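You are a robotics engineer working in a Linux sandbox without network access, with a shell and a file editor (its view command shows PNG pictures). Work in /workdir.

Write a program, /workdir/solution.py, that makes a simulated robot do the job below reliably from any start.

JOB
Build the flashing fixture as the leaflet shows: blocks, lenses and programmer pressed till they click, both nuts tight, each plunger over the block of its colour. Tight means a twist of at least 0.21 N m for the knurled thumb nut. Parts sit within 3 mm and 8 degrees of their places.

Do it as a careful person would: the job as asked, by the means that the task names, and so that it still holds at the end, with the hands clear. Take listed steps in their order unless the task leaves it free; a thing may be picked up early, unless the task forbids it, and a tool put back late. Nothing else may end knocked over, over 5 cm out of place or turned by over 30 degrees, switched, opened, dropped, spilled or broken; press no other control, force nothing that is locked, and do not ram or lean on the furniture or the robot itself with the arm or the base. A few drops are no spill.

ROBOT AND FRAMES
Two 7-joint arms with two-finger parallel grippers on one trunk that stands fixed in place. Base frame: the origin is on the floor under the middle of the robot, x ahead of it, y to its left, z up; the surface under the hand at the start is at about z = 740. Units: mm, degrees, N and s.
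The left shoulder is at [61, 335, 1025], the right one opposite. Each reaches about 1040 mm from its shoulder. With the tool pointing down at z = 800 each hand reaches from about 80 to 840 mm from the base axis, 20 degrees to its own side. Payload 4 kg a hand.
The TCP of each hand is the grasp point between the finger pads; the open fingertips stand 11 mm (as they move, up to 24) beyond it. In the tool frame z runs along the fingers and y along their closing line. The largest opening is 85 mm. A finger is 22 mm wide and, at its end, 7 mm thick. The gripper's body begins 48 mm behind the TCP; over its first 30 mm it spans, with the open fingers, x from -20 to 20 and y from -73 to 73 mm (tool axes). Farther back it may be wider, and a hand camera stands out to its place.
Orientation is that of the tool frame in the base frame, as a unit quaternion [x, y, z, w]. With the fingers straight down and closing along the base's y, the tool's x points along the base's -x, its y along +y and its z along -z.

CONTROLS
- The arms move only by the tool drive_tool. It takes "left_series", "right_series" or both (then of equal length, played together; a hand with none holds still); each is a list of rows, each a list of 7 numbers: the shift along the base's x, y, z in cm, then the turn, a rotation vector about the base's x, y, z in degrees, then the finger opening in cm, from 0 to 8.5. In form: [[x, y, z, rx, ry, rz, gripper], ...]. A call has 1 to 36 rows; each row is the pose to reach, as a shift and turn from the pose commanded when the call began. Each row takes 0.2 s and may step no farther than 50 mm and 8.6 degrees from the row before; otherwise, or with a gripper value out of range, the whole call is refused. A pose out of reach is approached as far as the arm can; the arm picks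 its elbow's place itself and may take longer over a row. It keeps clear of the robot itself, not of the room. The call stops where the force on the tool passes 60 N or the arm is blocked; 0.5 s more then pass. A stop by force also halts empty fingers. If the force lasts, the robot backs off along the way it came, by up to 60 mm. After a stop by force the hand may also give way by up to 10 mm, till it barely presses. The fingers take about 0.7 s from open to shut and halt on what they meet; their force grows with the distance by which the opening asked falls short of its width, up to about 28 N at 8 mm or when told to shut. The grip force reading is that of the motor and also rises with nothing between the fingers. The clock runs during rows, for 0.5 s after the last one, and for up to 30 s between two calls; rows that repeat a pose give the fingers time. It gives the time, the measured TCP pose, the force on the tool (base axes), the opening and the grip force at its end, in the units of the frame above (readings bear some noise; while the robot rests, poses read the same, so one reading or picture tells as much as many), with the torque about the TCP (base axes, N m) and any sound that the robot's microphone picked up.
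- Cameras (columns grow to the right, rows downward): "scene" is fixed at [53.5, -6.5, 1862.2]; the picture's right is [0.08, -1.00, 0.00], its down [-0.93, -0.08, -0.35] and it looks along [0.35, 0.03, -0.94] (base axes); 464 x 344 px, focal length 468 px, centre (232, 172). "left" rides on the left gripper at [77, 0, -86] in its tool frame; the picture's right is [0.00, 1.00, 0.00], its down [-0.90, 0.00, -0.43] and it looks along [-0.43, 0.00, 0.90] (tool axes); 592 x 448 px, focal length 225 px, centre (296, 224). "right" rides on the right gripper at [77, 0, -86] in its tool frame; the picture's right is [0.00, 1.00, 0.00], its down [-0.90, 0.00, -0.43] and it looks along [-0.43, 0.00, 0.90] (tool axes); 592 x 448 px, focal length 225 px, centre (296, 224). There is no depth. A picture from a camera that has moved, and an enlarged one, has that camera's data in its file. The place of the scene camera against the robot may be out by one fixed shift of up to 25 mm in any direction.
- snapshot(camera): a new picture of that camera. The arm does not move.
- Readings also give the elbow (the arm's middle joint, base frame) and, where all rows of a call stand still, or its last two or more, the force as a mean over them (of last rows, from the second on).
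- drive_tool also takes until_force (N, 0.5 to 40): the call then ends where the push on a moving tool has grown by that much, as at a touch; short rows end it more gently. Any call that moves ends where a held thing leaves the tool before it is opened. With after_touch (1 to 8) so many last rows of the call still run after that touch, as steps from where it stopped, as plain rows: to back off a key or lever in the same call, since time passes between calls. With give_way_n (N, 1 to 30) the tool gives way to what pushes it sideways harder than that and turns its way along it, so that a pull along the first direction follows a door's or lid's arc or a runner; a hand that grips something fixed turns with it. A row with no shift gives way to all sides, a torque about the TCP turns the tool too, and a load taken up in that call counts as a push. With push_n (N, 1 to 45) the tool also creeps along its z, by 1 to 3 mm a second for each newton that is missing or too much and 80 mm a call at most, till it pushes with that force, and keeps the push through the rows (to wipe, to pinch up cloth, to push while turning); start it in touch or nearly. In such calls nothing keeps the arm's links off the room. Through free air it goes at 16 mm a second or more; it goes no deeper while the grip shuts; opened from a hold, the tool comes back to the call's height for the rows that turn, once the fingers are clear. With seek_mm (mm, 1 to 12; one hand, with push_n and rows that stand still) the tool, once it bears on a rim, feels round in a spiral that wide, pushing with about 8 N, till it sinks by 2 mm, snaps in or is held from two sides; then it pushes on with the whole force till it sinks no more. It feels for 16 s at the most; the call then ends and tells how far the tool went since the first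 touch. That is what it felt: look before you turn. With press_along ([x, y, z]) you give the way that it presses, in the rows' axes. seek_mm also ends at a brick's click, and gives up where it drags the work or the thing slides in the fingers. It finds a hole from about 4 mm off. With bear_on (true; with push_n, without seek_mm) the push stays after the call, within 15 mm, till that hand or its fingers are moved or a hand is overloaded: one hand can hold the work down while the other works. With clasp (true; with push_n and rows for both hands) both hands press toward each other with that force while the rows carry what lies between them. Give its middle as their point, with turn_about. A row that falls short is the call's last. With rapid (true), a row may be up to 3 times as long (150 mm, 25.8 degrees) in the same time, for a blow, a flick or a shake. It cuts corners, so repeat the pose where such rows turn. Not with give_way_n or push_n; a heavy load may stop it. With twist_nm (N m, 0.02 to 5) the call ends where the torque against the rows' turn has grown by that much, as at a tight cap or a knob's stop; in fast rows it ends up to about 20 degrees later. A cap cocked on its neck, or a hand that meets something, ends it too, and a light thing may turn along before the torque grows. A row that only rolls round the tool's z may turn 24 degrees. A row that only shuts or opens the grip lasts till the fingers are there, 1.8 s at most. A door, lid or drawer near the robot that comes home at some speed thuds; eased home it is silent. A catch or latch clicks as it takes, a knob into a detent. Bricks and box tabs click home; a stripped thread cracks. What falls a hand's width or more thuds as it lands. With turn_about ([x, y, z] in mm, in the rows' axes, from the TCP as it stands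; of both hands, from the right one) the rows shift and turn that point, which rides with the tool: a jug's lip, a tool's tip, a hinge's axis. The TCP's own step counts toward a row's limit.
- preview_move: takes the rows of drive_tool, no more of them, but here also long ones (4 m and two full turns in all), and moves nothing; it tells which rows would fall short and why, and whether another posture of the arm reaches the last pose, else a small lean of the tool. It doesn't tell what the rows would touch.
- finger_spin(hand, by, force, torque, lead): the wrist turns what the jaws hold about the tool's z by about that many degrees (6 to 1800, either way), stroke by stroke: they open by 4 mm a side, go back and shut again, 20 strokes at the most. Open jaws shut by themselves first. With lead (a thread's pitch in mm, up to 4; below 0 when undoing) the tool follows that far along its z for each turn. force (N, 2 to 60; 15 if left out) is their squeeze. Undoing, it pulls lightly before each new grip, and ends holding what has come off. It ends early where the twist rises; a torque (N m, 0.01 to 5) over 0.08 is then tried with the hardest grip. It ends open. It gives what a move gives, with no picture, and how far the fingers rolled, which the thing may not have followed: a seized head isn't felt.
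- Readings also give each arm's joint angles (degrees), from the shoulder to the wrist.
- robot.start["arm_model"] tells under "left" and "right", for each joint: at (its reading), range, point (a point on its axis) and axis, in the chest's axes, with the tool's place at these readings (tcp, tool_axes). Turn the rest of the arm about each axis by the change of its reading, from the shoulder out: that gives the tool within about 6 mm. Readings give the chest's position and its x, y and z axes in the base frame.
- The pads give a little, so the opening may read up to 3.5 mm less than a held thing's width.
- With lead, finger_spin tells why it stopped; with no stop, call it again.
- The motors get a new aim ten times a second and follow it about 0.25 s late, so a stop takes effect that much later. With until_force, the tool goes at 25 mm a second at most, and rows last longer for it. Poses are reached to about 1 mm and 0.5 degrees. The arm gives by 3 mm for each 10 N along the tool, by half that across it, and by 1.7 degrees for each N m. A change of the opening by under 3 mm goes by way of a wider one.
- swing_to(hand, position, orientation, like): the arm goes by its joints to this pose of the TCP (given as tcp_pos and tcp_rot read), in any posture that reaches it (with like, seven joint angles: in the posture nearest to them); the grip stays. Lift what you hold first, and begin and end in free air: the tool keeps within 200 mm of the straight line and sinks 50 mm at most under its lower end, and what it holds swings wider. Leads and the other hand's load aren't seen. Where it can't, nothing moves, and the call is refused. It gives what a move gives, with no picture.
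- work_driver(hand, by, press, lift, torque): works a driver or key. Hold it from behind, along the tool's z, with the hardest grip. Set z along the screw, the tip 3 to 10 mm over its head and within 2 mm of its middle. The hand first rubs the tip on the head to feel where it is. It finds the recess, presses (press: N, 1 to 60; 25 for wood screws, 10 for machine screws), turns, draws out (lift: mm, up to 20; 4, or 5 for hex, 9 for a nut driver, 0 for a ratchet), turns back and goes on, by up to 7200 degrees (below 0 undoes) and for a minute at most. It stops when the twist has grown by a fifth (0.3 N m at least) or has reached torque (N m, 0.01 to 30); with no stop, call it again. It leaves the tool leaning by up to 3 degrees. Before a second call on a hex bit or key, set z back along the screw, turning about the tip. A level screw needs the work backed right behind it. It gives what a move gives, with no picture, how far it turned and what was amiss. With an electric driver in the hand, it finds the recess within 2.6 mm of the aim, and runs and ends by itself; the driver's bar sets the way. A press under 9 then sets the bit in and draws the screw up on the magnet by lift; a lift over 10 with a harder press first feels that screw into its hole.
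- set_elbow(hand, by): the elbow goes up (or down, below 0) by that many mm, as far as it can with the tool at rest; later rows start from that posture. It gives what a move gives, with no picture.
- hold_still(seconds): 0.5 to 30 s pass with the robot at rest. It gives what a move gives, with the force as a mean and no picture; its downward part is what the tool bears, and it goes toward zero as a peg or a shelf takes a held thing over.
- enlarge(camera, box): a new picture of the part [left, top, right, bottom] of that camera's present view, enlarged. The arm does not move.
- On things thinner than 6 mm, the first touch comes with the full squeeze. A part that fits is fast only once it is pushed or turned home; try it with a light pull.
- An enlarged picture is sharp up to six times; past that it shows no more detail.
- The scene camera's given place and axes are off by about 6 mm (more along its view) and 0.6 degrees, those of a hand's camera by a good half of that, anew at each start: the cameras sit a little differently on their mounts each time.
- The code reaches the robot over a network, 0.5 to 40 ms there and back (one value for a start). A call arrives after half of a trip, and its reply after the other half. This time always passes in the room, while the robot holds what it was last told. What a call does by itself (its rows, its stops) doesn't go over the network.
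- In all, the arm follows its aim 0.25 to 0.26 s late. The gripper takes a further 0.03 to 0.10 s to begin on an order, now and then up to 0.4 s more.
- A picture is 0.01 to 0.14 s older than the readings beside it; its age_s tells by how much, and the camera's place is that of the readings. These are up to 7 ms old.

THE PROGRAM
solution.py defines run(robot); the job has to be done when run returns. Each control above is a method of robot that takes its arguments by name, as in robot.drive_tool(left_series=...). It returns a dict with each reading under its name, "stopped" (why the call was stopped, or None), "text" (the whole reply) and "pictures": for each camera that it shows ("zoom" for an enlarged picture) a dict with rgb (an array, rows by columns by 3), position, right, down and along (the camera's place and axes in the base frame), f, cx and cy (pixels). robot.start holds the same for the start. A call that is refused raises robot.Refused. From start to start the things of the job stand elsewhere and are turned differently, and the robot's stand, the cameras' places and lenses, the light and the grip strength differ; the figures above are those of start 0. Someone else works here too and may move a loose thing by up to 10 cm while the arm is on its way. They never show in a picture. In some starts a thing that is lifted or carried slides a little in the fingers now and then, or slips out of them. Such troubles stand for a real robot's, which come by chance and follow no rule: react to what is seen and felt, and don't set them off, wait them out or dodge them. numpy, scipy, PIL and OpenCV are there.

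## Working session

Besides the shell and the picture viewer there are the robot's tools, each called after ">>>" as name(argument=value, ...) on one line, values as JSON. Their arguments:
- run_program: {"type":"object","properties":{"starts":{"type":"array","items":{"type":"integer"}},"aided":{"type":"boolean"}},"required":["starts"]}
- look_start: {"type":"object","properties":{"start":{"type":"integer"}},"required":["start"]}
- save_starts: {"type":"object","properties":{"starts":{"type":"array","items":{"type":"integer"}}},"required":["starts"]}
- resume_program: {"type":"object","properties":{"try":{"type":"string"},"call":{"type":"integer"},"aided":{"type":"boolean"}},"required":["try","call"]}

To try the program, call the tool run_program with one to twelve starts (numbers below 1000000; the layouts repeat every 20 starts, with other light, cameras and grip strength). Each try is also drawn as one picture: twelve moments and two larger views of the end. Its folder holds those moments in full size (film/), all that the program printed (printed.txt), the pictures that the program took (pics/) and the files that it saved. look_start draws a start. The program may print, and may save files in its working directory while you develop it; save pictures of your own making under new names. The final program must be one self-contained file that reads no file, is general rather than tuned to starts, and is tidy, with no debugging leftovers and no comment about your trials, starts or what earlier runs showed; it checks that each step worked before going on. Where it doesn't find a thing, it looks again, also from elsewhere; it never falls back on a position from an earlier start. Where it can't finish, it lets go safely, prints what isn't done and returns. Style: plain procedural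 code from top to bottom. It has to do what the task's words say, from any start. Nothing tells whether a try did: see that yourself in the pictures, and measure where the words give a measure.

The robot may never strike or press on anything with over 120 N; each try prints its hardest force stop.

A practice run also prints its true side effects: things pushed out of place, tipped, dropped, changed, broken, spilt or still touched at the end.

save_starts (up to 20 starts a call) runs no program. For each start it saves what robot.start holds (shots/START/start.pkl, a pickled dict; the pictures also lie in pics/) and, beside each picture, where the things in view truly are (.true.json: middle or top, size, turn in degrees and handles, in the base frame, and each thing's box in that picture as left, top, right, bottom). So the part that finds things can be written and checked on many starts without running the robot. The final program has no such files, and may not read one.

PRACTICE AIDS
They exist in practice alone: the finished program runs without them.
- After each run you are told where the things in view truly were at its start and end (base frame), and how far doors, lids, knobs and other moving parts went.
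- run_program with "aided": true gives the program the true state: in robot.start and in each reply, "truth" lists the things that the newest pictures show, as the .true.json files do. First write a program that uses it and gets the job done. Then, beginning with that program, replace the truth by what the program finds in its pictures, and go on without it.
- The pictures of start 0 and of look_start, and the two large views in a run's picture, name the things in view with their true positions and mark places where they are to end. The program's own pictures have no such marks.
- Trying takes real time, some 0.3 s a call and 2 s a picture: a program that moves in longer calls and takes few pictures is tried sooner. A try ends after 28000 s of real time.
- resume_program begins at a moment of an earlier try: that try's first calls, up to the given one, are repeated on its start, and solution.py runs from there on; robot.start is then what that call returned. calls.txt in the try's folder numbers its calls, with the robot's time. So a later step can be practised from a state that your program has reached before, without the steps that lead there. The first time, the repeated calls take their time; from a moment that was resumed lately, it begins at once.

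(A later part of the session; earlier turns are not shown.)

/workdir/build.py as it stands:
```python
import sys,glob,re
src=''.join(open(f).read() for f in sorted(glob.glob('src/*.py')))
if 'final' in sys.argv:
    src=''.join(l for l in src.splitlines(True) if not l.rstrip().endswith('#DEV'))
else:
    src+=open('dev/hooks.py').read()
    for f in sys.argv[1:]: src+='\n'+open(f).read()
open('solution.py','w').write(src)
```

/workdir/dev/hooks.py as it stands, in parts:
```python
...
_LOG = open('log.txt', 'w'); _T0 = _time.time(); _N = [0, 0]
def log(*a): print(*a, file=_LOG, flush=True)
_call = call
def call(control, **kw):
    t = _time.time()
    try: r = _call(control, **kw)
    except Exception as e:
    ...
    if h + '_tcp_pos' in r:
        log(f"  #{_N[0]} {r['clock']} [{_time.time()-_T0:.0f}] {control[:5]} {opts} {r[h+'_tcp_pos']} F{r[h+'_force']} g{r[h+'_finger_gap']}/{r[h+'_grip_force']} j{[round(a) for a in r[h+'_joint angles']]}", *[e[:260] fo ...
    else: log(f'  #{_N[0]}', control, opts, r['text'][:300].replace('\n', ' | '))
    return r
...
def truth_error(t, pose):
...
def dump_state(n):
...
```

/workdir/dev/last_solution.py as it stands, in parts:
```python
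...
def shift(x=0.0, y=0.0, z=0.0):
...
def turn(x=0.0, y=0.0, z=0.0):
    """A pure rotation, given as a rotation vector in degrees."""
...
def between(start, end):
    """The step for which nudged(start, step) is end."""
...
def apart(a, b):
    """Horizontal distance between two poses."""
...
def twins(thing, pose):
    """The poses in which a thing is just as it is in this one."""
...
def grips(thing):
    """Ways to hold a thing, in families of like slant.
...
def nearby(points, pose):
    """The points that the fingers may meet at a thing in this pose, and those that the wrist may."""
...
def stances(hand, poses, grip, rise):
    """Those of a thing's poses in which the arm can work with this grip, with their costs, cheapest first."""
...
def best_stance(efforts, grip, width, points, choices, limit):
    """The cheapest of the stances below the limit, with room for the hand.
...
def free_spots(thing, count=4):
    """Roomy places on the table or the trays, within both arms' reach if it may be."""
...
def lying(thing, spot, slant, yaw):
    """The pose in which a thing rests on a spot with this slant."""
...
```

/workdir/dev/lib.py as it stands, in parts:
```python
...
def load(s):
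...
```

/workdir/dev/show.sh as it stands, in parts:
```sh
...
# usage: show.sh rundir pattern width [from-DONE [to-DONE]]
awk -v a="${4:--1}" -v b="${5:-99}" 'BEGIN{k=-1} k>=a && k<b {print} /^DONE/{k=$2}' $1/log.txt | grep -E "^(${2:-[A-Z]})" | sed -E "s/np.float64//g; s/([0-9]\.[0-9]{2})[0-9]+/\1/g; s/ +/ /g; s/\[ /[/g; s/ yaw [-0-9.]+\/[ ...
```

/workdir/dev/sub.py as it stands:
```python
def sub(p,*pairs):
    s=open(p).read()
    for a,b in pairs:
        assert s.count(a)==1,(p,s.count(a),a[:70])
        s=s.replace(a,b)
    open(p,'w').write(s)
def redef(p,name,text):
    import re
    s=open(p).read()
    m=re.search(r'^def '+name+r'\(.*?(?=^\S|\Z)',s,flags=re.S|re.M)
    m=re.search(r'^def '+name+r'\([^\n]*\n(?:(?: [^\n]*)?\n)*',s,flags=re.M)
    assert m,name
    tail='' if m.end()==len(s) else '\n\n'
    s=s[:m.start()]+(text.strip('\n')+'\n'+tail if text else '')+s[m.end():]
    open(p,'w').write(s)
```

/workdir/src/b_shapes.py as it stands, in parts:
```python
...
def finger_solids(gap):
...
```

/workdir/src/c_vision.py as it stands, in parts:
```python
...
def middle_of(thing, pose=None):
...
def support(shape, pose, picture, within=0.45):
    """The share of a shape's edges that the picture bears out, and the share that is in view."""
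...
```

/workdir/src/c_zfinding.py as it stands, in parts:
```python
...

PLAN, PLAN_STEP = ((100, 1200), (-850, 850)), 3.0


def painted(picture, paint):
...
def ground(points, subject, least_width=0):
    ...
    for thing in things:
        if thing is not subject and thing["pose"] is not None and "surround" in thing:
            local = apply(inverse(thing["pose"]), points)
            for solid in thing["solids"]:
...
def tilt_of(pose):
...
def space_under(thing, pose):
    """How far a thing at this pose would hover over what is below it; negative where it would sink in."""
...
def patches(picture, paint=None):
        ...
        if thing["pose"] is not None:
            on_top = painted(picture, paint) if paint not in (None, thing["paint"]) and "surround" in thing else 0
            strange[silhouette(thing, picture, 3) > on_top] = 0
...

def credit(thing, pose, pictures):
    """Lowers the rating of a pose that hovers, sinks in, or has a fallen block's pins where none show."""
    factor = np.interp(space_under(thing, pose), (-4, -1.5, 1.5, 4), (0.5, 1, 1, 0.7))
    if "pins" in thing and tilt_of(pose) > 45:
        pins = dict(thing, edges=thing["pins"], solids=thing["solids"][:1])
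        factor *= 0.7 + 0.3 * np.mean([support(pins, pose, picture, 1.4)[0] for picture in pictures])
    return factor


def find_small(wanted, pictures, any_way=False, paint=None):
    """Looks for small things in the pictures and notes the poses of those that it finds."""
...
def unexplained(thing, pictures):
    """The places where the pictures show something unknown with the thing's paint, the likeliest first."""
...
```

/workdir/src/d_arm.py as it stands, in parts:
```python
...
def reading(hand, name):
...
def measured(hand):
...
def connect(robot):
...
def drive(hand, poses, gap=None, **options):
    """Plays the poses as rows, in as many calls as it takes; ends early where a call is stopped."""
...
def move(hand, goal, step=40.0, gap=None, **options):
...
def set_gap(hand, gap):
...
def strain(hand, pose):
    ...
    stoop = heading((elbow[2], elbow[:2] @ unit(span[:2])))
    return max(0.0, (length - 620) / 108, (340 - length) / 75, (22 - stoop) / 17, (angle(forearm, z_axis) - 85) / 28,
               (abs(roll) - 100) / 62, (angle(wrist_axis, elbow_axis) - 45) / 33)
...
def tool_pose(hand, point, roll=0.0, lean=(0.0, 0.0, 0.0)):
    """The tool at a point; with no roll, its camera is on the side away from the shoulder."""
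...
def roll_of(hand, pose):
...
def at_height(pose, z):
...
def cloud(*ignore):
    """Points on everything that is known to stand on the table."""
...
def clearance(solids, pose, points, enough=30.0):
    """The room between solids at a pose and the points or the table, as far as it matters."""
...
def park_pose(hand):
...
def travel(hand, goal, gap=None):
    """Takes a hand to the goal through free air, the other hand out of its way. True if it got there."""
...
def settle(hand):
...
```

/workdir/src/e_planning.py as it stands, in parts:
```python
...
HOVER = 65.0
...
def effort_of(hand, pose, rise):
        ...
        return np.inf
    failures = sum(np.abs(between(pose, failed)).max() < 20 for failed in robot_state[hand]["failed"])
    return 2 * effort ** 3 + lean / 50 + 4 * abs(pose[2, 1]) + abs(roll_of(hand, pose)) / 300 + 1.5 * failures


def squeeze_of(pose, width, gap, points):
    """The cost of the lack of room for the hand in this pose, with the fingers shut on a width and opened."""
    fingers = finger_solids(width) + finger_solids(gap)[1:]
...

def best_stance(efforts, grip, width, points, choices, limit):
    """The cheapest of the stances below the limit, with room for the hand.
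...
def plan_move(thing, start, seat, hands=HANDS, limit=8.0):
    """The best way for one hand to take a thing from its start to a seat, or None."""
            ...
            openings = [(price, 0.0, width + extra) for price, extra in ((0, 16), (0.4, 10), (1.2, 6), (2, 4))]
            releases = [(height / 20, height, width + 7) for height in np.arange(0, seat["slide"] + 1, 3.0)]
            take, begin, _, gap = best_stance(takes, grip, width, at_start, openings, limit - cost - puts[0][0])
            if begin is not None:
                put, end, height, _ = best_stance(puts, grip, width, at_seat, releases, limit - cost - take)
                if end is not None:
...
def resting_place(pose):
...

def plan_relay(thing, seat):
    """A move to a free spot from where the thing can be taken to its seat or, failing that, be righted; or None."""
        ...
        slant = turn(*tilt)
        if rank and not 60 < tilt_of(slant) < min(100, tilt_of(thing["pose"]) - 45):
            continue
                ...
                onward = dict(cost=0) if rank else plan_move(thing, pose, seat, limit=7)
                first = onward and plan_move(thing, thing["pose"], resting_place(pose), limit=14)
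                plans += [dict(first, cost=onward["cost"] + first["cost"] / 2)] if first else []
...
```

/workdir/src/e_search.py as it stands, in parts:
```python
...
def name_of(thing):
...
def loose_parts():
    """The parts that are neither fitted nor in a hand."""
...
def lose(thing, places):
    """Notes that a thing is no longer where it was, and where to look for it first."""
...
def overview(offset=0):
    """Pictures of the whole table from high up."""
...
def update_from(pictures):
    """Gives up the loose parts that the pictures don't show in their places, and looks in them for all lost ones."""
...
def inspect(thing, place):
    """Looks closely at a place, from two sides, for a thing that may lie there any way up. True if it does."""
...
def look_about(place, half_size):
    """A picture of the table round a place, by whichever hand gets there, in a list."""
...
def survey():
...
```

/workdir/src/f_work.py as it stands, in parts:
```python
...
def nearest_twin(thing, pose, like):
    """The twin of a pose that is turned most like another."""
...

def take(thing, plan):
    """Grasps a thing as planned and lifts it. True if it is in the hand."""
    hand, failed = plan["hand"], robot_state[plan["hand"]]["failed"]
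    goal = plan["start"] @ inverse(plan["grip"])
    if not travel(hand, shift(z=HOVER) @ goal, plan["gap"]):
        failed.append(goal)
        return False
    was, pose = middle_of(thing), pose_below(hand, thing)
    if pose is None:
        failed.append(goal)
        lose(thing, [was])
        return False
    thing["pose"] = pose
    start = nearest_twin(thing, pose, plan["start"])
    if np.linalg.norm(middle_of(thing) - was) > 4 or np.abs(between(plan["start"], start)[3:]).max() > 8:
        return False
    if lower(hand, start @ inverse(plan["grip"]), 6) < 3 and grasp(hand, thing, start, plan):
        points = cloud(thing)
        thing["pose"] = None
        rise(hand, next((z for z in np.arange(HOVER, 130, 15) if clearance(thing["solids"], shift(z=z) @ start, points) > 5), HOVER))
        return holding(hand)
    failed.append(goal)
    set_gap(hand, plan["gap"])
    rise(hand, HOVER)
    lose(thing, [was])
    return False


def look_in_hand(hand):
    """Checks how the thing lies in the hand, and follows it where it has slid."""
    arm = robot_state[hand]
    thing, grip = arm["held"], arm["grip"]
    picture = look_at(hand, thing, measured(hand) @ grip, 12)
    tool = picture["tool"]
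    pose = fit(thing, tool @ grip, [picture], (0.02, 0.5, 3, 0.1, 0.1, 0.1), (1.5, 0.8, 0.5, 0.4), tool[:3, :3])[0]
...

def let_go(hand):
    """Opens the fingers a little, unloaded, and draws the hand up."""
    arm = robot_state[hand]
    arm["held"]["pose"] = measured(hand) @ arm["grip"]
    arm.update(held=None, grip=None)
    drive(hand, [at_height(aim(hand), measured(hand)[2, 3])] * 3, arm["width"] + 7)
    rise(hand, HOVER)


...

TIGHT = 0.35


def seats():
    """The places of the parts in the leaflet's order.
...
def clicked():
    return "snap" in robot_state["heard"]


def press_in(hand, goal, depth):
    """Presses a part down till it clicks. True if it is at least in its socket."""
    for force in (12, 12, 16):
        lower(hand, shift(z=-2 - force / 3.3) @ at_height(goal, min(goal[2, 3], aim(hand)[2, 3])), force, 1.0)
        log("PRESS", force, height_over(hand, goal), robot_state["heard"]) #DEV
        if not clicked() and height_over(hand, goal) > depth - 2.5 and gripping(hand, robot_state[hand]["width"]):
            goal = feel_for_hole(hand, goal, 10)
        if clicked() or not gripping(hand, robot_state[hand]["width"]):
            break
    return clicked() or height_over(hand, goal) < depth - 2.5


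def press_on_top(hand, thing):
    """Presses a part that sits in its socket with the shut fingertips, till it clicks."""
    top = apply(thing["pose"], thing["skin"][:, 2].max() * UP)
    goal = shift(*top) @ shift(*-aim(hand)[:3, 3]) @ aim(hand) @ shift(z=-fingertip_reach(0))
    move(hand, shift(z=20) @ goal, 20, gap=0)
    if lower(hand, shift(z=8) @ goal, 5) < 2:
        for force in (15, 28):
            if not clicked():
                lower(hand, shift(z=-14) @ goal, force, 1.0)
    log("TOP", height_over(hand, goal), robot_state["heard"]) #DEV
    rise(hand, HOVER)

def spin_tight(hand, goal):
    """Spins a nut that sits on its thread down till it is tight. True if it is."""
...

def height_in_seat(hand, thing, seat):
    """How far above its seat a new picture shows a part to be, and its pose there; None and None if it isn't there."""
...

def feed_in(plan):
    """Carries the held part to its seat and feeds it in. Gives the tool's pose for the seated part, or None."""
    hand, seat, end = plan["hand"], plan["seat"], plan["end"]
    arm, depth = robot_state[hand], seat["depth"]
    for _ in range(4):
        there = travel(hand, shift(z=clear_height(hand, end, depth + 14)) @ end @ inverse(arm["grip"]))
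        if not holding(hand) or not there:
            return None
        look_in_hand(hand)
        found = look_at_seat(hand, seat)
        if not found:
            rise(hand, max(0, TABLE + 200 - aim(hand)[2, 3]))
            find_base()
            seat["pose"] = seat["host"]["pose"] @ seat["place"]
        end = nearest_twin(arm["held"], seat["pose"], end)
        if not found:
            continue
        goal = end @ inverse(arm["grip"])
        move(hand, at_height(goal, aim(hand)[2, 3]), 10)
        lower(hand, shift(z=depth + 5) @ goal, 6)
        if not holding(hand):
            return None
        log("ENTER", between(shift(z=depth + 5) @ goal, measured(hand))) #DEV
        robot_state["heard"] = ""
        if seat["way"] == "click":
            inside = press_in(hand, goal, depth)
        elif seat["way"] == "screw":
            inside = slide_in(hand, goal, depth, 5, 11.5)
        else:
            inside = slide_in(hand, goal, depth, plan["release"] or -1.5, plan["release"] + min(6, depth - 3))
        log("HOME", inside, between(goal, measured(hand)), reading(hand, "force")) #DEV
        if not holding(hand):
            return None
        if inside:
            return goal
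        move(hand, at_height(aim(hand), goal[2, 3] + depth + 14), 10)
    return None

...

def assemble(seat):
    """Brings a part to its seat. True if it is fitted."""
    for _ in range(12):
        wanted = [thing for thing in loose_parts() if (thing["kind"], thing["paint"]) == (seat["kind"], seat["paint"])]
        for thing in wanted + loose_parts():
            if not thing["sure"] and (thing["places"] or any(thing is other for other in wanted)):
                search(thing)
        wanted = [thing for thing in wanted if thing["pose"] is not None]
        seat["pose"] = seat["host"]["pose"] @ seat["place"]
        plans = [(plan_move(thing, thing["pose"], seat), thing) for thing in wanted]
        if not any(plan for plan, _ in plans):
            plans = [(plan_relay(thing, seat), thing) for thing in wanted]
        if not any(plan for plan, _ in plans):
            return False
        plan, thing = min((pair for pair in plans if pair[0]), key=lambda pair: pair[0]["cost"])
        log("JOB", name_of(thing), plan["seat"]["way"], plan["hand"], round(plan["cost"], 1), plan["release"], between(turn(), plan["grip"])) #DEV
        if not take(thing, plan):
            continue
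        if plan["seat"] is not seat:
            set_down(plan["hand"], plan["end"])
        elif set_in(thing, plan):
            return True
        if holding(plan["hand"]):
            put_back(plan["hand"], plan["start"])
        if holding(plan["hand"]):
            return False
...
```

View /workdir/a.png

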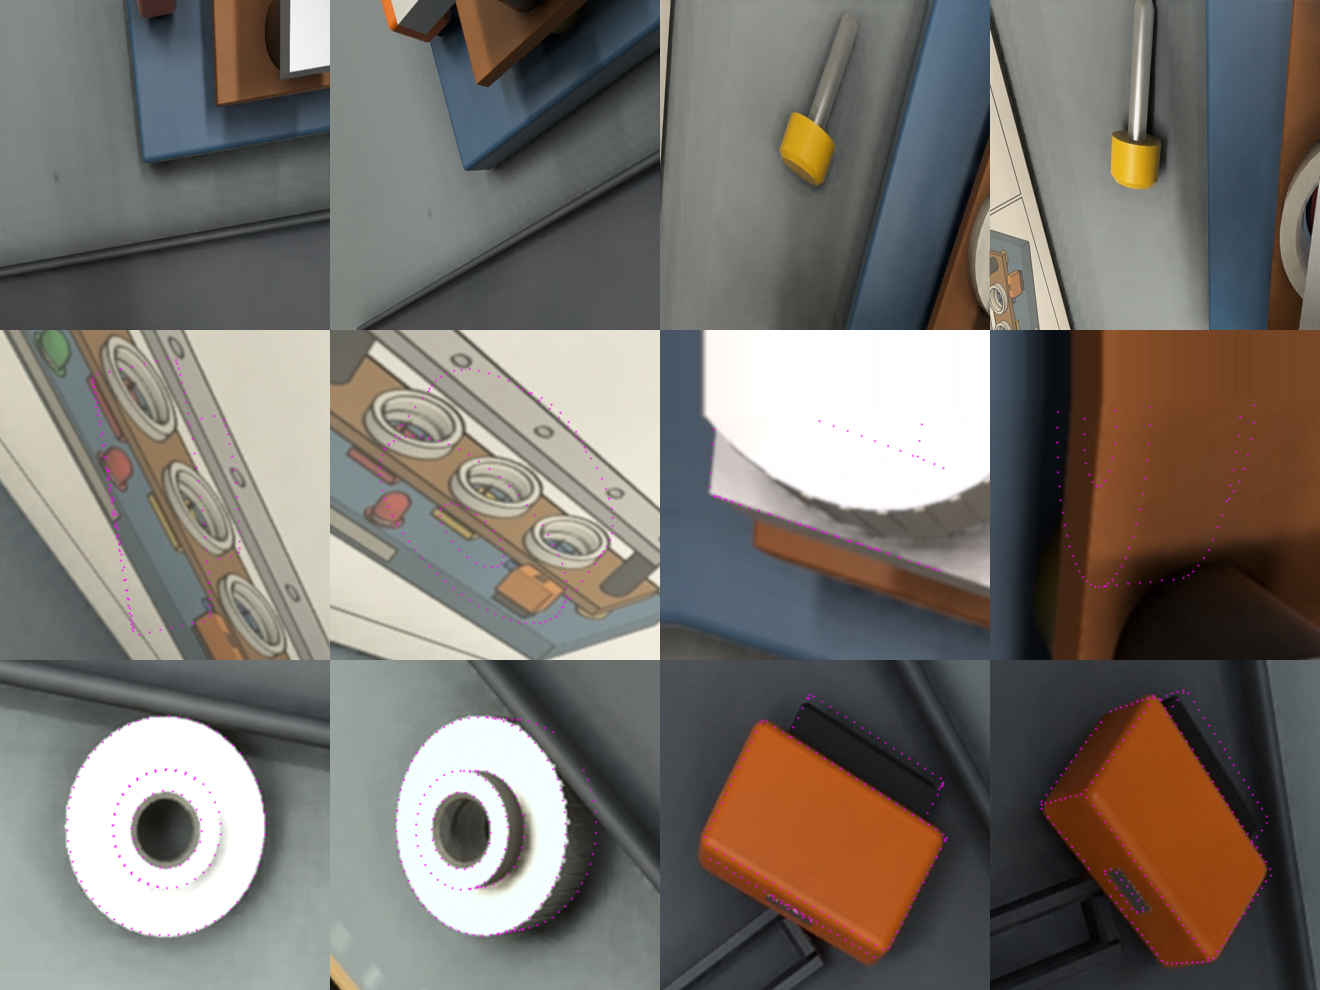

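```bash
cd /workdir; for k in block programmer lens bush plate ring sleeve bar; do echo $k $(grep -hE "^END .*$k" runs/015_*/log.txt | sed -E 's/^[^]]*\] \[ *([0-9.]+).*/\1/' | sort -n | head -7 | tr '\n' ' '); done; python3 - <<'E'
exec(open('dev/sub.py').read())
p='src/c_zfinding.py'
sub(p,('''        if thing is not subject and thing["pose"] is not None and "surround" in thing:
            local''','''        if thing is not subject and thing["pose"] is not None and thing["kind"] in CARRIERS:
            local'''),
('''PLAN, PLAN_STEP = ((100, 1200), (-850, 850)), 3.0
''','''PLAN, PLAN_STEP = ((100, 1200), (-850, 850)), 3.0
CARRIERS = ("base", "rail tray", "rack tray", "plate", "bar")
'''),
('''if paint not in (None, thing["paint"]) and "surround" in thing else 0''','''if paint not in (None, thing["paint"]) and thing["kind"] in CARRIERS else 0'''))
redef(p,'credit','''
def credit(thing, pose, pictures):
    """Lowers the rating of a pose that hovers, sinks in, hardly shows, or has a fallen block's pins where none are."""
    factor = np.interp(space_under(thing, pose), (-5, -2.5, 1.5, 4), (0.5, 1, 1, 0.7))
    factor *= min(1.0, max([support(thing, pose, picture)[1] for picture in pictures] + [0]) / 0.5)
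    if "pins" in thing and tilt_of(pose) > 45 and pictures:
        pins = dict(thing, edges=thing["pins"], solids=thing["solids"][:1])
        factor *= 0.7 + 0.3 * np.mean([support(pins, pose, picture, 1.4)[0] for picture in pictures])
    return factor
''')
p='src/e_search.py'
redef(p,'spot','')
redef(p,'search','''
def rounds(thing, pictures):
    """Pictures to look for a thing in: those given, new ones round its last places, then ones of the whole table."""
    places = thing["places"] if thing["pose"] is None else [middle_of(thing)]
    yield pictures
    for place in places:
        yield look_about(place, 160 + thing["radius"])
    yield overview(40)


def leads(thing, pictures):
    """The places where a thing seems to be, the likeliest first."""
    for views in rounds(thing, pictures):
        if thing["pose"] is None and views:
            update_from(views)
        if thing["pose"] is not None:
            yield middle_of(thing)
        yield from unexplained(thing, views)[:3]


def search(thing, pictures=()):
    """Makes sure of a thing's pose, by a close look at each place where it seems to be."""
    score, pose = 0.0, None
    for place in leads(thing, pictures):
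        if inspect(thing, place) and thing["score"] > score:
            score, pose = thing["score"], thing["pose"]
        thing["pose"] = None
        if score > (0.62 if thing["paint"] == "white" else 0):
            break
    thing.update(pose=pose, sure=pose is not None, places=[])
    log("SEARCH", name_of(thing), thing["sure"]) #DEV
''')
p='src/e_planning.py'
sub(p,('''    failures = sum(np.abs(between(pose, failed)).max() < 20 for failed in robot_state[hand]["failed"])
    return 2 * effort ** 3 + lean / 50 + 4 * abs(pose[2, 1]) + abs(roll_of(hand, pose)) / 300 + 1.5 * failures
''','''    failures = sum(0.5 + (np.abs(between(pose, failed)).max() < 20)
                   for failed in robot_state[hand]["failed"] if apart(pose, failed) < 30)
    return 2 * effort ** 3 + lean / 50 + 4 * abs(pose[2, 1]) + abs(roll_of(hand, pose)) / 300 + failures
'''),('''            releases = [(height / 20, height, width + 7) for height in np.arange(0, seat["slide"] + 1, 3.0)]
''','''            heights = [-1.5] if seat["way"] == "click" else np.arange(0, seat["slide"] + 1, 3.0)
            releases = [(abs(height) / 20, height, width + 7) for height in heights]
'''))
p='src/f_work.py'
redef(p,'take','''
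def take(thing, plan):
    """Grasps a thing as planned. True if it is in the hand."""
    hand, failed = plan["hand"], robot_state[plan["hand"]]["failed"]
    goal = plan["start"] @ inverse(plan["grip"])
    if not travel(hand, shift(z=HOVER) @ goal, plan["gap"]):
        failed.append(goal)
        return False
    was, pose = middle_of(thing), pose_below(hand, thing)
    if pose is None:
        failed.append(goal)
        lose(thing, [was])
        return False
    thing["pose"] = pose
    start = nearest_twin(thing, pose, plan["start"])
    if np.linalg.norm(middle_of(thing) - was) > 4 or np.abs(between(plan["start"], start)[3:]).max() > 8:
        return False
    if lower(hand, start @ inverse(plan["grip"]), 6) < 3 and grasp(hand, thing, start, plan):
        thing["pose"] = None
        return True
    failed.append(goal)
    set_gap(hand, plan["gap"])
    rise(hand, HOVER)
    lose(thing, [was])
    return False


def lift(hand):
    """Lifts the thing just grasped clear of all round it. True if it is still in the hand."""
    thing, pose, points = robot_state[hand]["held"], measured(hand) @ robot_state[hand]["grip"], cloud()
    heights = [z for z in np.arange(HOVER, 130, 15) if clearance(thing["solids"], shift(z=z) @ pose, points) > 5]
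    rise(hand, min(heights, default=HOVER))
    return holding(hand)
''')
sub(p,('''def let_go(hand):
    """Opens the fingers a little, unloaded, and draws the hand up."""
    arm = robot_state[hand]
    arm["held"]["pose"] = measured(hand) @ arm["grip"]
    arm.update(held=None, grip=None)
    drive(hand, [at_height(aim(hand), measured(hand)[2, 3])] * 3, arm["width"] + 7)
    rise(hand, HOVER)
''','''def loosen(hand):
    """Takes the load off the fingers and opens them a little."""
    drive(hand, [at_height(aim(hand), measured(hand)[2, 3])] * 3, robot_state[hand]["width"] + 7)


def let_go(hand):
    """Leaves the held thing where it is and draws the hand up."""
    arm = robot_state[hand]
    arm["held"]["pose"] = measured(hand) @ arm["grip"]
    arm.update(held=None, grip=None)
    loosen(hand)
    rise(hand, HOVER)
'''),('''TIGHT = 0.35


''','''STROKE = 82.0
LEAD = 1.25
TWISTS = (0.32, 0.24)


'''),('''    return "snap" in robot_state["heard"]
''','''    return robot_state["heard"].rfind("snap") > robot_state["heard"].rfind("pop")
'''))
redef(p,'press_in','''
def press_in(hand, goal, depth):
    """Presses a part down till it clicks, at need with the fingers set higher on it. True if it clicked."""
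    arm, raised = robot_state[hand], False
    for force in (12, 16, 16, 20):
        lower(hand, shift(z=-2 - force / 3.3) @ at_height(goal, min(goal[2, 3], aim(hand)[2, 3])), force, 1.0)
        log("PRESS", force, height_over(hand, goal), robot_state["heard"]) #DEV
        if clicked() or not gripping(hand, arm["width"]):
            break
        if height_over(hand, goal) > depth - 2.5:
            goal = feel_for_hole(hand, goal, 10)
        elif force > 12 and not raised:
            pose, raised = measured(hand) @ arm["grip"], True
            loosen(hand)
            move(hand, shift(z=2.5) @ aim(hand))
            set_gap(hand, 0)
            goal, arm["grip"] = goal @ arm["grip"] @ inverse(pose) @ measured(hand), inverse(measured(hand)) @ pose
            log("RAISED", between(turn(), arm["grip"])) #DEV
        if clicked():
            break
    return clicked()
''')
redef(p,'press_on_top','')
redef(p,'spin_tight','''
def roll_to(hand, point, roll, step, **options):
    """Rolls the upright tool to an angle, in rows of step degrees, while it goes to a point."""
    start = np.array([*aim(hand)[:3, 3], roll_of(hand, aim(hand))])
    rows = np.linspace(start, (*point, roll), 2 + int(abs(roll - start[3]) / step))[1:]
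    return drive(hand, [tool_pose(hand, row[:3], row[3]) for row in rows], **options)


def regrip(hand, point):
    """Opens the fingers, rolls them back for a new stroke, and shuts them. True if they have the nut."""
    set_gap(hand, robot_state[hand]["width"] + 9)
    move(hand, shift(*point - aim(hand)[:3, 3]) @ tool_pose(hand, aim(hand)[:3, 3], roll_of(hand, aim(hand))))
    roll_to(hand, point, STROKE, 23.5)
    set_gap(hand, 0)
    return gripping(hand, robot_state[hand]["width"])


def spin_tight(hand, seat):
    """Spins the nut on its thread down, stroke by stroke, and twists it tight. True if the wrist felt the twist."""
    arm = robot_state[hand]
    nut, drop = measured(hand) @ arm["grip"], LEAD * 2 * STROKE / 360 * UP
    point = np.array([*(nut[:2, 3] + seat["pose"][:2, 3]) / 2, measured(hand)[2, 3]])
    lowest = point[2] - nut[2, 3] + seat["pose"][2, 3] + 1.5
    for stroke in range(24):
        if stroke and not regrip(hand, point):
            return False
        stopped = roll_to(hand, point - drop, -STROKE, 23.5, twist_nm=0.13)["stopped"]
        point[2] = max(point[2] - drop[2], lowest)
        for twist in TWISTS if stopped else ():
            if regrip(hand, point) and "torque" in str(roll_to(hand, point, STROKE - 70, 2, twist_nm=twist)["stopped"]):
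                log("TIGHT", stroke, twist, reading(hand, "grip_force"), STROKE - roll_of(hand, aim(hand))) #DEV
                probe(hand, point, seat) #DEV
                return True
            log("SLIP", stroke, twist, reading(hand, "grip_force")) #DEV
    return False
''')
redef(p,'height_in_seat','''
def pose_in_seat(hand, thing, seat):
    """The pose in which a new picture shows a part to be in or over its seat; None if it isn't there."""
    picture = look_at(hand, thing, seat["pose"], 15 + seat["slide"])
    poses = [fit(thing, shift(z=z) @ seat["pose"], [picture], (0.4, 0.4, 1.5, 0.3, 0.3, 1))[0]
             for z in np.arange(0, min(seat["depth"] + 3, 40), 3)]
    scores = [support(thing, pose, picture)[0] for pose in poses]
    pose = poses[np.argmax(np.add(scores, 0.1 * (np.arange(len(poses)) == 0)))]
    log("END", name_of(thing), between(seat["pose"], pose)[:3], np.array(scores), truth_error(thing, pose)) #DEV
    return pose if max(scores) > 0.45 else None


def is_seated(pose, seat):
    return pose is not None and np.linalg.norm(pose[:3, 3] - seat["pose"][:3, 3]) < 2.5 and tilt_of(pose) < 5


def follow_seat(hand, seat):
    """Measures the seat anew from where the hand hovers over it; if the base has been moved, the hand goes along."""
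    if not look_at_seat(hand, seat):
        hover = inverse(seat["pose"]) @ aim(hand)
        rise(hand, max(0, TABLE + 200 - aim(hand)[2, 3]))
        find_base()
        seat["pose"] = seat["host"]["pose"] @ seat["place"]
        if travel(hand, seat["pose"] @ hover):
            settle(hand)
            look_at_seat(hand, seat)
''')
redef(p,'feed_in','''
def feed_in(plan):
    """Carries the held part to its seat and feeds it in. True if it is in."""
    hand, seat, end = plan["hand"], plan["seat"], plan["end"]
    arm, depth = robot_state[hand], seat["depth"]
    for _ in range(4):
        there = travel(hand, shift(z=clear_height(hand, end, depth + 14)) @ end @ inverse(arm["grip"]))
        if not holding(hand) or not there:
            return False
        look_in_hand(hand)
        follow_seat(hand, seat)
        if not holding(hand):
            return False
        end = nearest_twin(arm["held"], seat["pose"], end)
        goal = end @ inverse(arm["grip"])
        if apart(goal, aim(hand)) > 15:
            continue
        move(hand, at_height(goal, aim(hand)[2, 3]), 10)
        if arm["samples"] < 4:
            settle(hand)
        lower(hand, shift(z=depth + 5) @ goal, 6)
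        if not holding(hand):
            return False
        log("ENTER", between(shift(z=depth + 5) @ goal, measured(hand))) #DEV
        robot_state["heard"] = ""
        if seat["way"] == "click":
            inside = press_in(hand, goal, depth)
        elif seat["way"] == "screw":
            inside = slide_in(hand, goal, depth, 5, 11.5)
        else:
            inside = slide_in(hand, goal, depth, plan["release"] or -1.5, plan["release"] + min(6, depth - 3))
        log("HOME", inside, between(goal, measured(hand)), reading(hand, "force")) #DEV
        if not holding(hand) or inside:
            return bool(arm["held"])
        move(hand, at_height(aim(hand), goal[2, 3] + depth + 14), 10)
    return False
''')
redef(p,'set_in','''
def make_fast(hand, thing, seat):
    """Tightens the held part in its seat if it is a nut, lets go, and checks it. True if it is fitted."""
    tight = seat["way"] != "screw" or spin_tight(hand, seat)
    let_go(hand)
    pose = pose_in_seat(hand, thing, seat)
    if not is_seated(pose, seat):
        follow_seat(hand, seat)
        pose = pose_in_seat(hand, thing, seat)
    fitted = clicked() if seat["way"] == "click" else tight and is_seated(pose, seat)
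    if fitted:
        thing.update(pose=at_height(pose, seat["pose"][2, 3]) if is_seated(pose, seat) else seat["pose"], fitted=True)
    elif pose is None:
        lose(thing, [seat["pose"][:3, 3]])
    else:
        thing.update(pose=pose, sure=True)
    return fitted


def choose(seat):
    """The part to fetch next for a seat, and the plan for it; None and None if there is none."""
    wanted = [thing for thing in loose_parts() if (thing["kind"], thing["paint"]) == (seat["kind"], seat["paint"])]
    for thing in wanted + loose_parts():
        if not thing["sure"] and (thing["places"] or any(thing is other for other in wanted)):
            search(thing)
    seat["pose"] = seat["host"]["pose"] @ seat["place"]
    wanted = [thing for thing in wanted if thing["pose"] is not None]
    wanted = [thing for thing in wanted if apart(thing["pose"], seat["pose"]) < 10] or wanted
    for forgiving in (False, True):
        if forgiving:
            forget_failures()
        for plan_for in (plan_move, plan_relay):
            plans = [(thing, plan_for(thing, thing["pose"], seat)) for thing in wanted]
            if any(plan for _, plan in plans):
                return min((pair for pair in plans if pair[1]), key=lambda pair: pair[1]["cost"])
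    return None, None


def forget_failures():
    for hand in HANDS:
        robot_state[hand]["failed"] = []
''')
redef(p,'assemble','''
def assemble(seat):
    """Brings a part to its seat. True if it is fitted."""
    forget_failures()
    for _ in range(12):
        thing, plan = choose(seat)
        if plan is None:
            return False
        hand, start = plan["hand"], plan["start"]
        log("JOB", name_of(thing), plan["seat"]["way"], hand, round(plan["cost"], 1), plan["release"], between(turn(), plan["grip"])) #DEV
        on_thread = seat["way"] == "screw" and apart(start, seat["pose"]) < 3 and start[2, 3] < seat["pose"][2, 3] + 11
        if not take(thing, plan) or not (on_thread or lift(hand)):
            continue
        if plan["seat"] is not seat:
            set_down(hand, plan["end"])
        elif not (on_thread or feed_in(plan)):
            robot_state[hand]["failed"].append(plan["end"] @ inverse(plan["grip"]))
        elif make_fast(hand, thing, seat):
            return True
        if holding(hand):
            put_back(hand, start)
        if holding(hand):
            return False
    return False
''')
redef(p,'run','''
def withdraw():
    """Lowers whatever is still held till it rests, lets go of it, and takes both hands away from the work."""
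    for hand in HANDS:
        if holding(hand):
            lower(hand, at_height(aim(hand), TABLE), 4)
            let_go(hand)
    for hand in HANDS:
        travel(hand, park_pose(hand))


def run(robot):
    connect(robot)
    to_do = seats()
    try:
        if survey():
            dump_state(len(to_do)) #DEV
            while to_do and assemble(to_do[0]):
                to_do.pop(0)
                dump_state(len(to_do)) #DEV
    except robot.Refused as refusal:
        print("The robot refused a call:", refusal)
    withdraw()
    print("Not done: " + ", ".join(map(name_of, to_do)) if to_do else "The fixture is built.")
''')
sub('src/e_planning.py',('def plan_relay(thing, seat):','def plan_relay(thing, start, seat):'),
 ('min(100, tilt_of(thing["pose"]) - 45)','min(100, tilt_of(start) - 45)'),
 ('plan_move(thing, thing["pose"], resting_place(pose), limit=14)','plan_move(thing, start, resting_place(pose), limit=14)'))
s=open('dev/hooks.py').read()
s=s.replace('''    t = _time.time()
    try: r''','''    if _time.time() - _T0 > LIMIT: raise RuntimeError('LIMIT')
    try: r''').replace("def log(*a)","LIMIT = 3000\ndef probe(*a): pass\ndef log(*a)")
s=s.replace('''F{r[h+'_force']} g''','''F{r[h+'_force']} T{r[h+'_torque'][2]} g''')
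open('dev/hooks.py','w').write(s)
open('dev/probe.py','w').write('''
def probe(hand, point, seat):
    if seat["place"][0, 3] < 0: return
    for twist in (0.32, 0.4, 0.5, 0.65):
        regrip(hand, point); r = roll_to(hand, point, STROKE - 70, 2, twist_nm=twist)
        log("PROBE", twist, bool(r["stopped"]), round(STROKE - roll_of(hand, aim(hand))), r.get("heard"))
        if not r["stopped"]: break
''')
E
python3 build.py dev/probe.py; cat dev/lint.py | head -20; python3 dev/lint.py
```

```text
block 0.91 0.94 0.96 0.96 0.96 0.96 0.97
programmer 0.89 0.91 0.91 0.91 0.92 0.96 0.98
lens 0.84 0.87 0.89 0.92 0.92 0.92 0.95
bush 0.5 0.85 0.88 0.89 0.89 0.89 0.91
plate 0.95 0.96 0.96 0.96 0.96 0.97 0.97
ring 0.91 0.93 0.94 0.94 0.94 0.94 0.95
sleeve 0.8 0.84 0.84 0.86 0.89 0.9 0.9
bar 0.18 0.46 0.53 0.65 0.82 0.86 0.95
import ast,builtins,sys
t=ast.parse(open('solution.py').read())
names=set(dir(builtins))
for n in ast.walk(t):
    if isinstance(n,(ast.FunctionDef,)): names.add(n.name)
    if isinstance(n,ast.arg): names.add(n.arg)
    if isinstance(n,ast.Name) and isinstance(n.ctx,ast.Store): names.add(n.id)
    if isinstance(n,ast.alias): names.add((n.asname or n.name).split('.')[0])
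    if isinstance(n,ast.ExceptHandler) and n.name: names.add(n.name)
used={n.id for n in ast.walk(t) if isinstance(n,ast.Name) and isinstance(n.ctx,ast.Load)}
print('undefined',used-names)
print('unused',[n.name for n in t.body if isinstance(n,ast.FunctionDef) and n.name not in used])
import symtable
st=symtable.symtable(open('solution.py').read(),'s','exec'); top={s.get_name() for s in st.get_symbols() if s.is_assigned() or s.is_imported() or s.is_namespace()}|set(dir(builtins))
def walk(x):
    for s in x.get_symbols():
        if s.is_global() and s.get_name() not in top: print('global?',x.get_name(),s.get_name())
    for c in x.get_children(): walk(c)
for c in st.get_children(): walk(c)
undefined set()
unused ['run']
```

```bash
cd /workdir; python3 - <<'E'
exec(open('dev/sub.py').read())
p='src/f_work.py'
redef(p,'roll_to','''
def roll_to(hand, point, roll, step, lead=0.0, **options):
    """Rolls the upright tool at a point to an angle, in rows of step degrees, along a thread with this lead."""
    start = roll_of(hand, aim(hand))
    rolls = np.linspace(start, roll, 2 + int(abs(roll - start) / step))
    return drive(hand, [tool_pose(hand, point + lead * (r - start) / 360 * UP, r) for r in rolls], **options)
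''')
sub(p,('''    move(hand, shift(*point - aim(hand)[:3, 3]) @ tool_pose(hand, aim(hand)[:3, 3], roll_of(hand, aim(hand))))
''',''),
('''    nut, drop = measured(hand) @ arm["grip"], LEAD * 2 * STROKE / 360 * UP
''','''    nut = measured(hand) @ arm["grip"]
'''),
('''        stopped = roll_to(hand, point - drop, -STROKE, 23.5, twist_nm=0.13)["stopped"]
        point[2] = max(point[2] - drop[2], lowest)
''','''        stopped = roll_to(hand, point, -STROKE, 23.5, LEAD, twist_nm=0.13)["stopped"]
        point[2] = max(point[2] - LEAD * 2 * STROKE / 360, lowest)
'''),('STROKE - 70, 2, twist','STROKE - 66, 2, twist'),
('''        if clicked():
            break
    return clicked()''','''    return clicked()'''),
('''    wanted = [thing for thing in wanted if apart(thing["pose"], seat["pose"]) < 10] or wanted
''','''    there = [thing for thing in wanted if apart(thing["pose"], seat["pose"]) < 10]
'''),
('''        for plan_for in (plan_move, plan_relay):
            plans = [(thing, plan_for(thing, thing["pose"], seat)) for thing in wanted]
''','''        for plan_for in (plan_move,) if there and seat["way"] == "screw" else (plan_move, plan_relay):
            plans = [(thing, plan_for(thing, thing["pose"], seat)) for thing in there or wanted]
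'''))
sub('dev/probe.py',('STROKE - 70','STROKE - 66'))
E
python3 build.py dev/probe.py; python3 dev/lint.py; export OMP_NUM_THREADS=1 OPENBLAS_NUM_THREADS=1; cat dev/p2.py; timeout 500 python3 dev/p2.py 2>&1 | tail -30 | cut -c1-200
```

```text
undefined set()
unused ['run']
# offline: plan + route through a whole build
exec(open('/workdir/dev/lib.py').read())
from multiprocessing import Pool
cv2.setNumThreads(1)
A=pickle.load(open('dev/all.pkl','rb'))
class R: pass
def log(*a): pass
def go(hand,goal,tag,msgs):
    other=HANDS[hand=='left']
    if apart(aim(other),park_pose(other))>30:
        if route(other,park_pose(other)) is None: msgs.append(f'PARK-{other}')
        robot_state[other]['aim']=park_pose(other)
    r=route(hand,goal)
    if r is None: msgs.append(f"ROUTE-{tag}-{hand} {aim(hand)[:3,3].round()} r{roll_of(hand,aim(hand)):.0f} s{strain(hand,aim(hand)):.2f} > {goal[:3,3].round()} r{roll_of(hand,goal):.0f} s{strain(hand,goal):.2f}")
    robot_state[hand]['aim']=goal
    return len(r or [])
def one(s):
    d=(glob.glob(f'/workdir/runs/01[01]_start{s}'))[0]
    r=R(); r.start=pickle.load(open(d+'/start.pkl','rb')); connect(r)
    for t,p in zip(things,A[s]): t['pose']=p
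    for h in HANDS: robot_state[h]['aim']=park_pose(h)
    msgs=[]; t0=time.time(); n=0; relays=0
    for seat in seats():
        seat['pose']=seat['host']['pose']@seat['place']
        t=[t for t in things if (t['kind'],t['paint'])==(seat['kind'],seat['paint']) and not t['fitted']][0]
        for _ in range(3):
            if t['pose'] is None: break
            p=plan_move(t,t['pose'],seat) or plan_relay(t,seat,8)
            if p is None: msgs.append(f"NONE-{name_of(t)}{t['pose'][:2,3].round()}"); break
            h=p['hand']; arm=robot_state[h]; r.start[h+'_finger_gap']=p['gap']
            n+=go(h,shift(z=HOVER)@p['start']@inverse(p['grip']),'to '+name_of(t),msgs)
            arm.update(held=t,grip=p['grip']); t['pose']=None; r.start[h+'_finger_gap']=p['width']
            n+=go(h,shift(z=p['seat']['depth']+12)@p['end']@inverse(p['grip']),'with '+name_of(t),msgs)
            arm.update(held=None,aim=shift(z=HOVER+p['release'])@p['end']@inverse(p['grip'])); t['pose']=p['end']
            if p['seat'] is seat: break
            relays+=1
        t['pose']=seat['pose']; t['fitted']=True
    print(s,n,'rows',relays,'relays',round(time.time()-t0),'s',*msgs,sep=' | ' ,flush=True)
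with Pool(2) as p: p.map(one,[int(a) for a in sys.argv[1:]] or range(20),1)
15 | 650 | rows | 0 | relays | 17 | s
19 | 673 | rows | 0 | relays | 19 | s
multiprocessing.pool.RemoteTraceback: 
"""
Traceback (most recent call last):
  File "/workdir/dev/p2.py", line 28, in one
    p=plan_move(t,t['pose'],seat) or plan_relay(t,seat,8)
                                     ~~~~~~~~~~^^^^^^^^^^
  File "<string>", line 1320, in plan_relay
  File "<string>", line 1253, in plan_move
TypeError: 'int' object is not subscriptable
"""

The above exception was the direct cause of the following exception:

Traceback (most recent call last):
  File "/workdir/dev/p2.py", line 39, in <module>
    with Pool(2) as p: p.map(one,[int(a) for a in sys.argv[1:]] or range(20),1)
                       ~~~~~^^^^^^^^^^^^^^^^^^^^^^^^^^^^^^^^^^^^^^^^^^^^^^^^^^^
TypeError: 'int' object is not subscriptable
```

```bash
cd /workdir; sed -i "s/plan_relay(t,seat,8)/plan_relay(t,t['pose'],seat)/; s/print(s,n,'rows',relays,'relays',round(time.time()-t0),'s',\*msgs,sep=' | ' ,flush=True)/print(f'{s}: {n} rows {relays} relays {time.time()-t0:.0f}s',*msgs,sep=' | ',flush=True)/" dev/p2.py; export OMP_NUM_THREADS=1 OPENBLAS_NUM_THREADS=1; timeout 560 python3 dev/p2.py 2>&1 | tail -30 | cut -c1-260
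```

```text
0: 892 rows 2 relays 23s
1: 710 rows 1 relays 36s | NONE-blue block[ 764. -221.]
2: 796 rows 0 relays 21s
3: 754 rows 1 relays 35s
4: 751 rows 2 relays 46s
5: 701 rows 1 relays 30s
6: 685 rows 1 relays 18s
8: 768 rows 1 relays 21s
9: 642 rows 0 relays 16s
7: 801 rows 3 relays 61s
11: 709 rows 0 relays 18s
10: 721 rows 2 relays 35s
12: 750 rows 1 relays 32s
13: 759 rows 2 relays 45s
15: 650 rows 0 relays 18s
14: 786 rows 3 relays 57s
16: 727 rows 3 relays 38s
18: 761 rows 2 relays 44s
19: 673 rows 0 relays 16s
17: 680 rows 0 relays 101s | NONE-blue plunger[ 561. -377.]
```

```bash
cd /workdir; export OMP_NUM_THREADS=1 OPENBLAS_NUM_THREADS=1; cat > dev/p3.py <<'E'
exec(open('/workdir/dev/lib.py').read())
A=pickle.load(open('dev/all.pkl','rb'))
class R: pass
def setup(s,upto):
    d=(glob.glob(f'/workdir/runs/01[01]_start{s}'))[0]
    r=R(); r.start=pickle.load(open(d+'/start.pkl','rb')); connect(r)
    for t,p in zip(things,A[s]): t['pose']=p
    for k,seat in enumerate(seats()):
        seat['pose']=seat['host']['pose']@seat['place']
        t=[t for t in things if (t['kind'],t['paint'])==(seat['kind'],seat['paint']) and not t['fitted']][0]
        if k==upto: return t,seat
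        t['pose']=seat['pose']; t['fitted']=True
def takes(t):
    pts=nearby(cloud(t),t['pose']); out=[]
    for fam in grips(t):
        for cost,grip,w in fam[:6]:
            for h in HANDS:
                st=stances(h,twins(t,t['pose']),grip,HOVER)
                b=best_stance(st,grip,w,pts,[(0,0.,w+16),(.4,0.,w+10),(1.2,0.,w+6),(2,0.,w+4)],30)
                if b[1] is not None: out.append((round(cost+b[0],1),h,w,between(DOWN,grip).round(0)[[0,2,4]].tolist(),len(st)))
    return sorted(out)
if __name__=='__main__':
  for s,k in ((1,2),(17,19)):
    t,seat=setup(s,k); print(s,t['pose'][:3,2:].T,takes(t)[:5]); print(free_spots(t))
    for spot in free_spots(t)[:2]:
        p=plan_move(t,lying(t,spot,turn(*t['rests'][0][:2]),90),seat,limit=12); print(p and p['cost'])
E
python3 dev/p3.py | sed 's/np.float64//g; s/array//g'
```

```text
1 [[  -0.     -0.      1.  ]
 [ 764.26 -221.02  740.01]] []
[([ 410.  , -140.  ,  743.95]), ([ 690., -320.,  740.]), ([ 370., -400.,  740.]), ([330., 180., 740.])]
2.589591663196681
2.445975906187378
17 [[   0.29    0.94    0.17]
 [ 560.58 -376.8   750.63]] []
[([350.,   0., 740.]), ([350., 120., 740.]), ([ 450.  , -220.  ,  744.07]), ([610.,   0., 740.])]
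3.2129304653991175
3.838342314991676
```

```bash
cd /workdir; export OMP_NUM_THREADS=1 OPENBLAS_NUM_THREADS=1; cat > dev/p4.py <<'E'
__name__='x'
exec(open('/workdir/dev/p3.py').read())
for s,k in ((1,2),(17,19)):
    t,seat=setup(s,k); pts=nearby(cloud(t),t['pose'])
    print([(name_of(o),middle_of(o).round()) for o in things if o is not t and o['pose'] is not None and np.linalg.norm(middle_of(o)-middle_of(t))<(90 if o['radius']<50 else 300)])
    rows=[]
    for fam in grips(t):
      for cost,grip,w in fam:
        for e,pose in stances('right',twins(t,t['pose']),grip,HOVER):
            g=pose@inverse(grip); f=finger_solids(w)+finger_solids(w+4)[1:]
            a,b=clearance(f,g,pts[0],5),clearance(WRIST_SOLIDS,g,pts[1],15)
            rows.append((round(min(a-.9,b-7),1),round(a,1),round(b,1),round(e,1),w,g[:3,2].round(2),g[:3,0].round(1)))
    for r in sorted(rows,key=lambda r:-r[0])[:5]: print(*r)
E
python3 dev/p4.py | sed 's/np.float64//g; s/array//g'
```

```text
[('leaflet', ([755.,  49., 868.]))]
-2.2 0.5 4.8 2.0 24 [ 0.  0. -1.] [ 0.2 -1.   0. ]
-2.2 -1.0 4.8 2.0 24 [ 0.  0. -1.] [ 0.2 -1.   0. ]
-2.2 2.0 4.8 2.0 24 [ 0.  0. -1.] [ 0.2 -1.   0. ]
-2.2 3.5 4.8 2.0 24 [ 0.  0. -1.] [ 0.2 -1.   0. ]
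-2.2 5 4.8 2.0 24 [ 0.  0. -1.] [ 0.2 -1.   0. ]
[('rack tray', ([ 457., -265.,  757.]))]
0.0 0.9 15 0.3 8 [-0.   -0.02 -1.  ] [-0.3 -1.   0. ]
0.0 0.9 15 0.3 8 [-0.   -0.02 -1.  ] [ 0.3  1.  -0. ]
-0.2 0.7 15 0.3 8 [-0.   -0.02 -1.  ] [-0.3 -1.   0. ]
-0.2 0.7 15 0.3 8 [-0.   -0.02 -1.  ] [ 0.3  1.  -0. ]
-0.5 0.4 15 1.8 22 [ 0.24 -0.09 -0.97] [-0.3 -0.9  0. ]
```

```bash
cd /workdir; python3 - <<'E'
exec(open('dev/sub.py').read())
redef('src/e_planning.py','squeeze_of','''
def squeeze_of(pose, width, gap, points, least):
    """The cost of the lack of room for the hand in this pose, with the fingers shut on a width and opened.

    It is infinite where the fingers have less than the least room.
    """
    fingers = finger_solids(width) + finger_solids(gap)[1:]
    at_fingers = clearance(fingers, pose, points[0], 1.5)
    at_wrist = clearance(WRIST_SOLIDS, pose, points[1], 8) if at_fingers > least else 0
    if at_wrist < 3:
        return np.inf
    on_the_way = clearance(fingers, shift(z=4.5) @ pose, points[0], 5)
    return 4 * max(0.0, 0.9 - at_fingers) + max(0.0, 7 - at_wrist) + 5 / max(on_the_way, 0.1) - 1
''')
sub('src/e_planning.py',('def best_stance(efforts, grip, width, points, choices, limit):','def best_stance(efforts, grip, width, points, choices, least, limit):'),
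('width, gap, points)\n            if total','width, gap, points, least)\n            if total'),
('at_start, openings, limit','at_start, openings, 0.1, limit'),('at_seat, releases, limit','at_seat, releases, 0.9, limit'))
sub('src/d_arm.py',('(length - 620) / 108','(length - 620) / 112'))
E
sed -i 's/(2,0.,w+4)\],30)/(2,0.,w+4)],.1,30)/' dev/p3.py; export OMP_NUM_THREADS=1 OPENBLAS_NUM_THREADS=1; timeout 560 python3 dev/p2.py 1 17 4 7 2>&1 | tail -30 | cut -c1-260; python3 build.py dev/probe.py; python3 dev/lint.py
```

```text
1: 777 rows 1 relays 33s
17: 764 rows 1 relays 46s
4: 751 rows 2 relays 42s
7: 801 rows 3 relays 60s
undefined set()
unused ['run']
```

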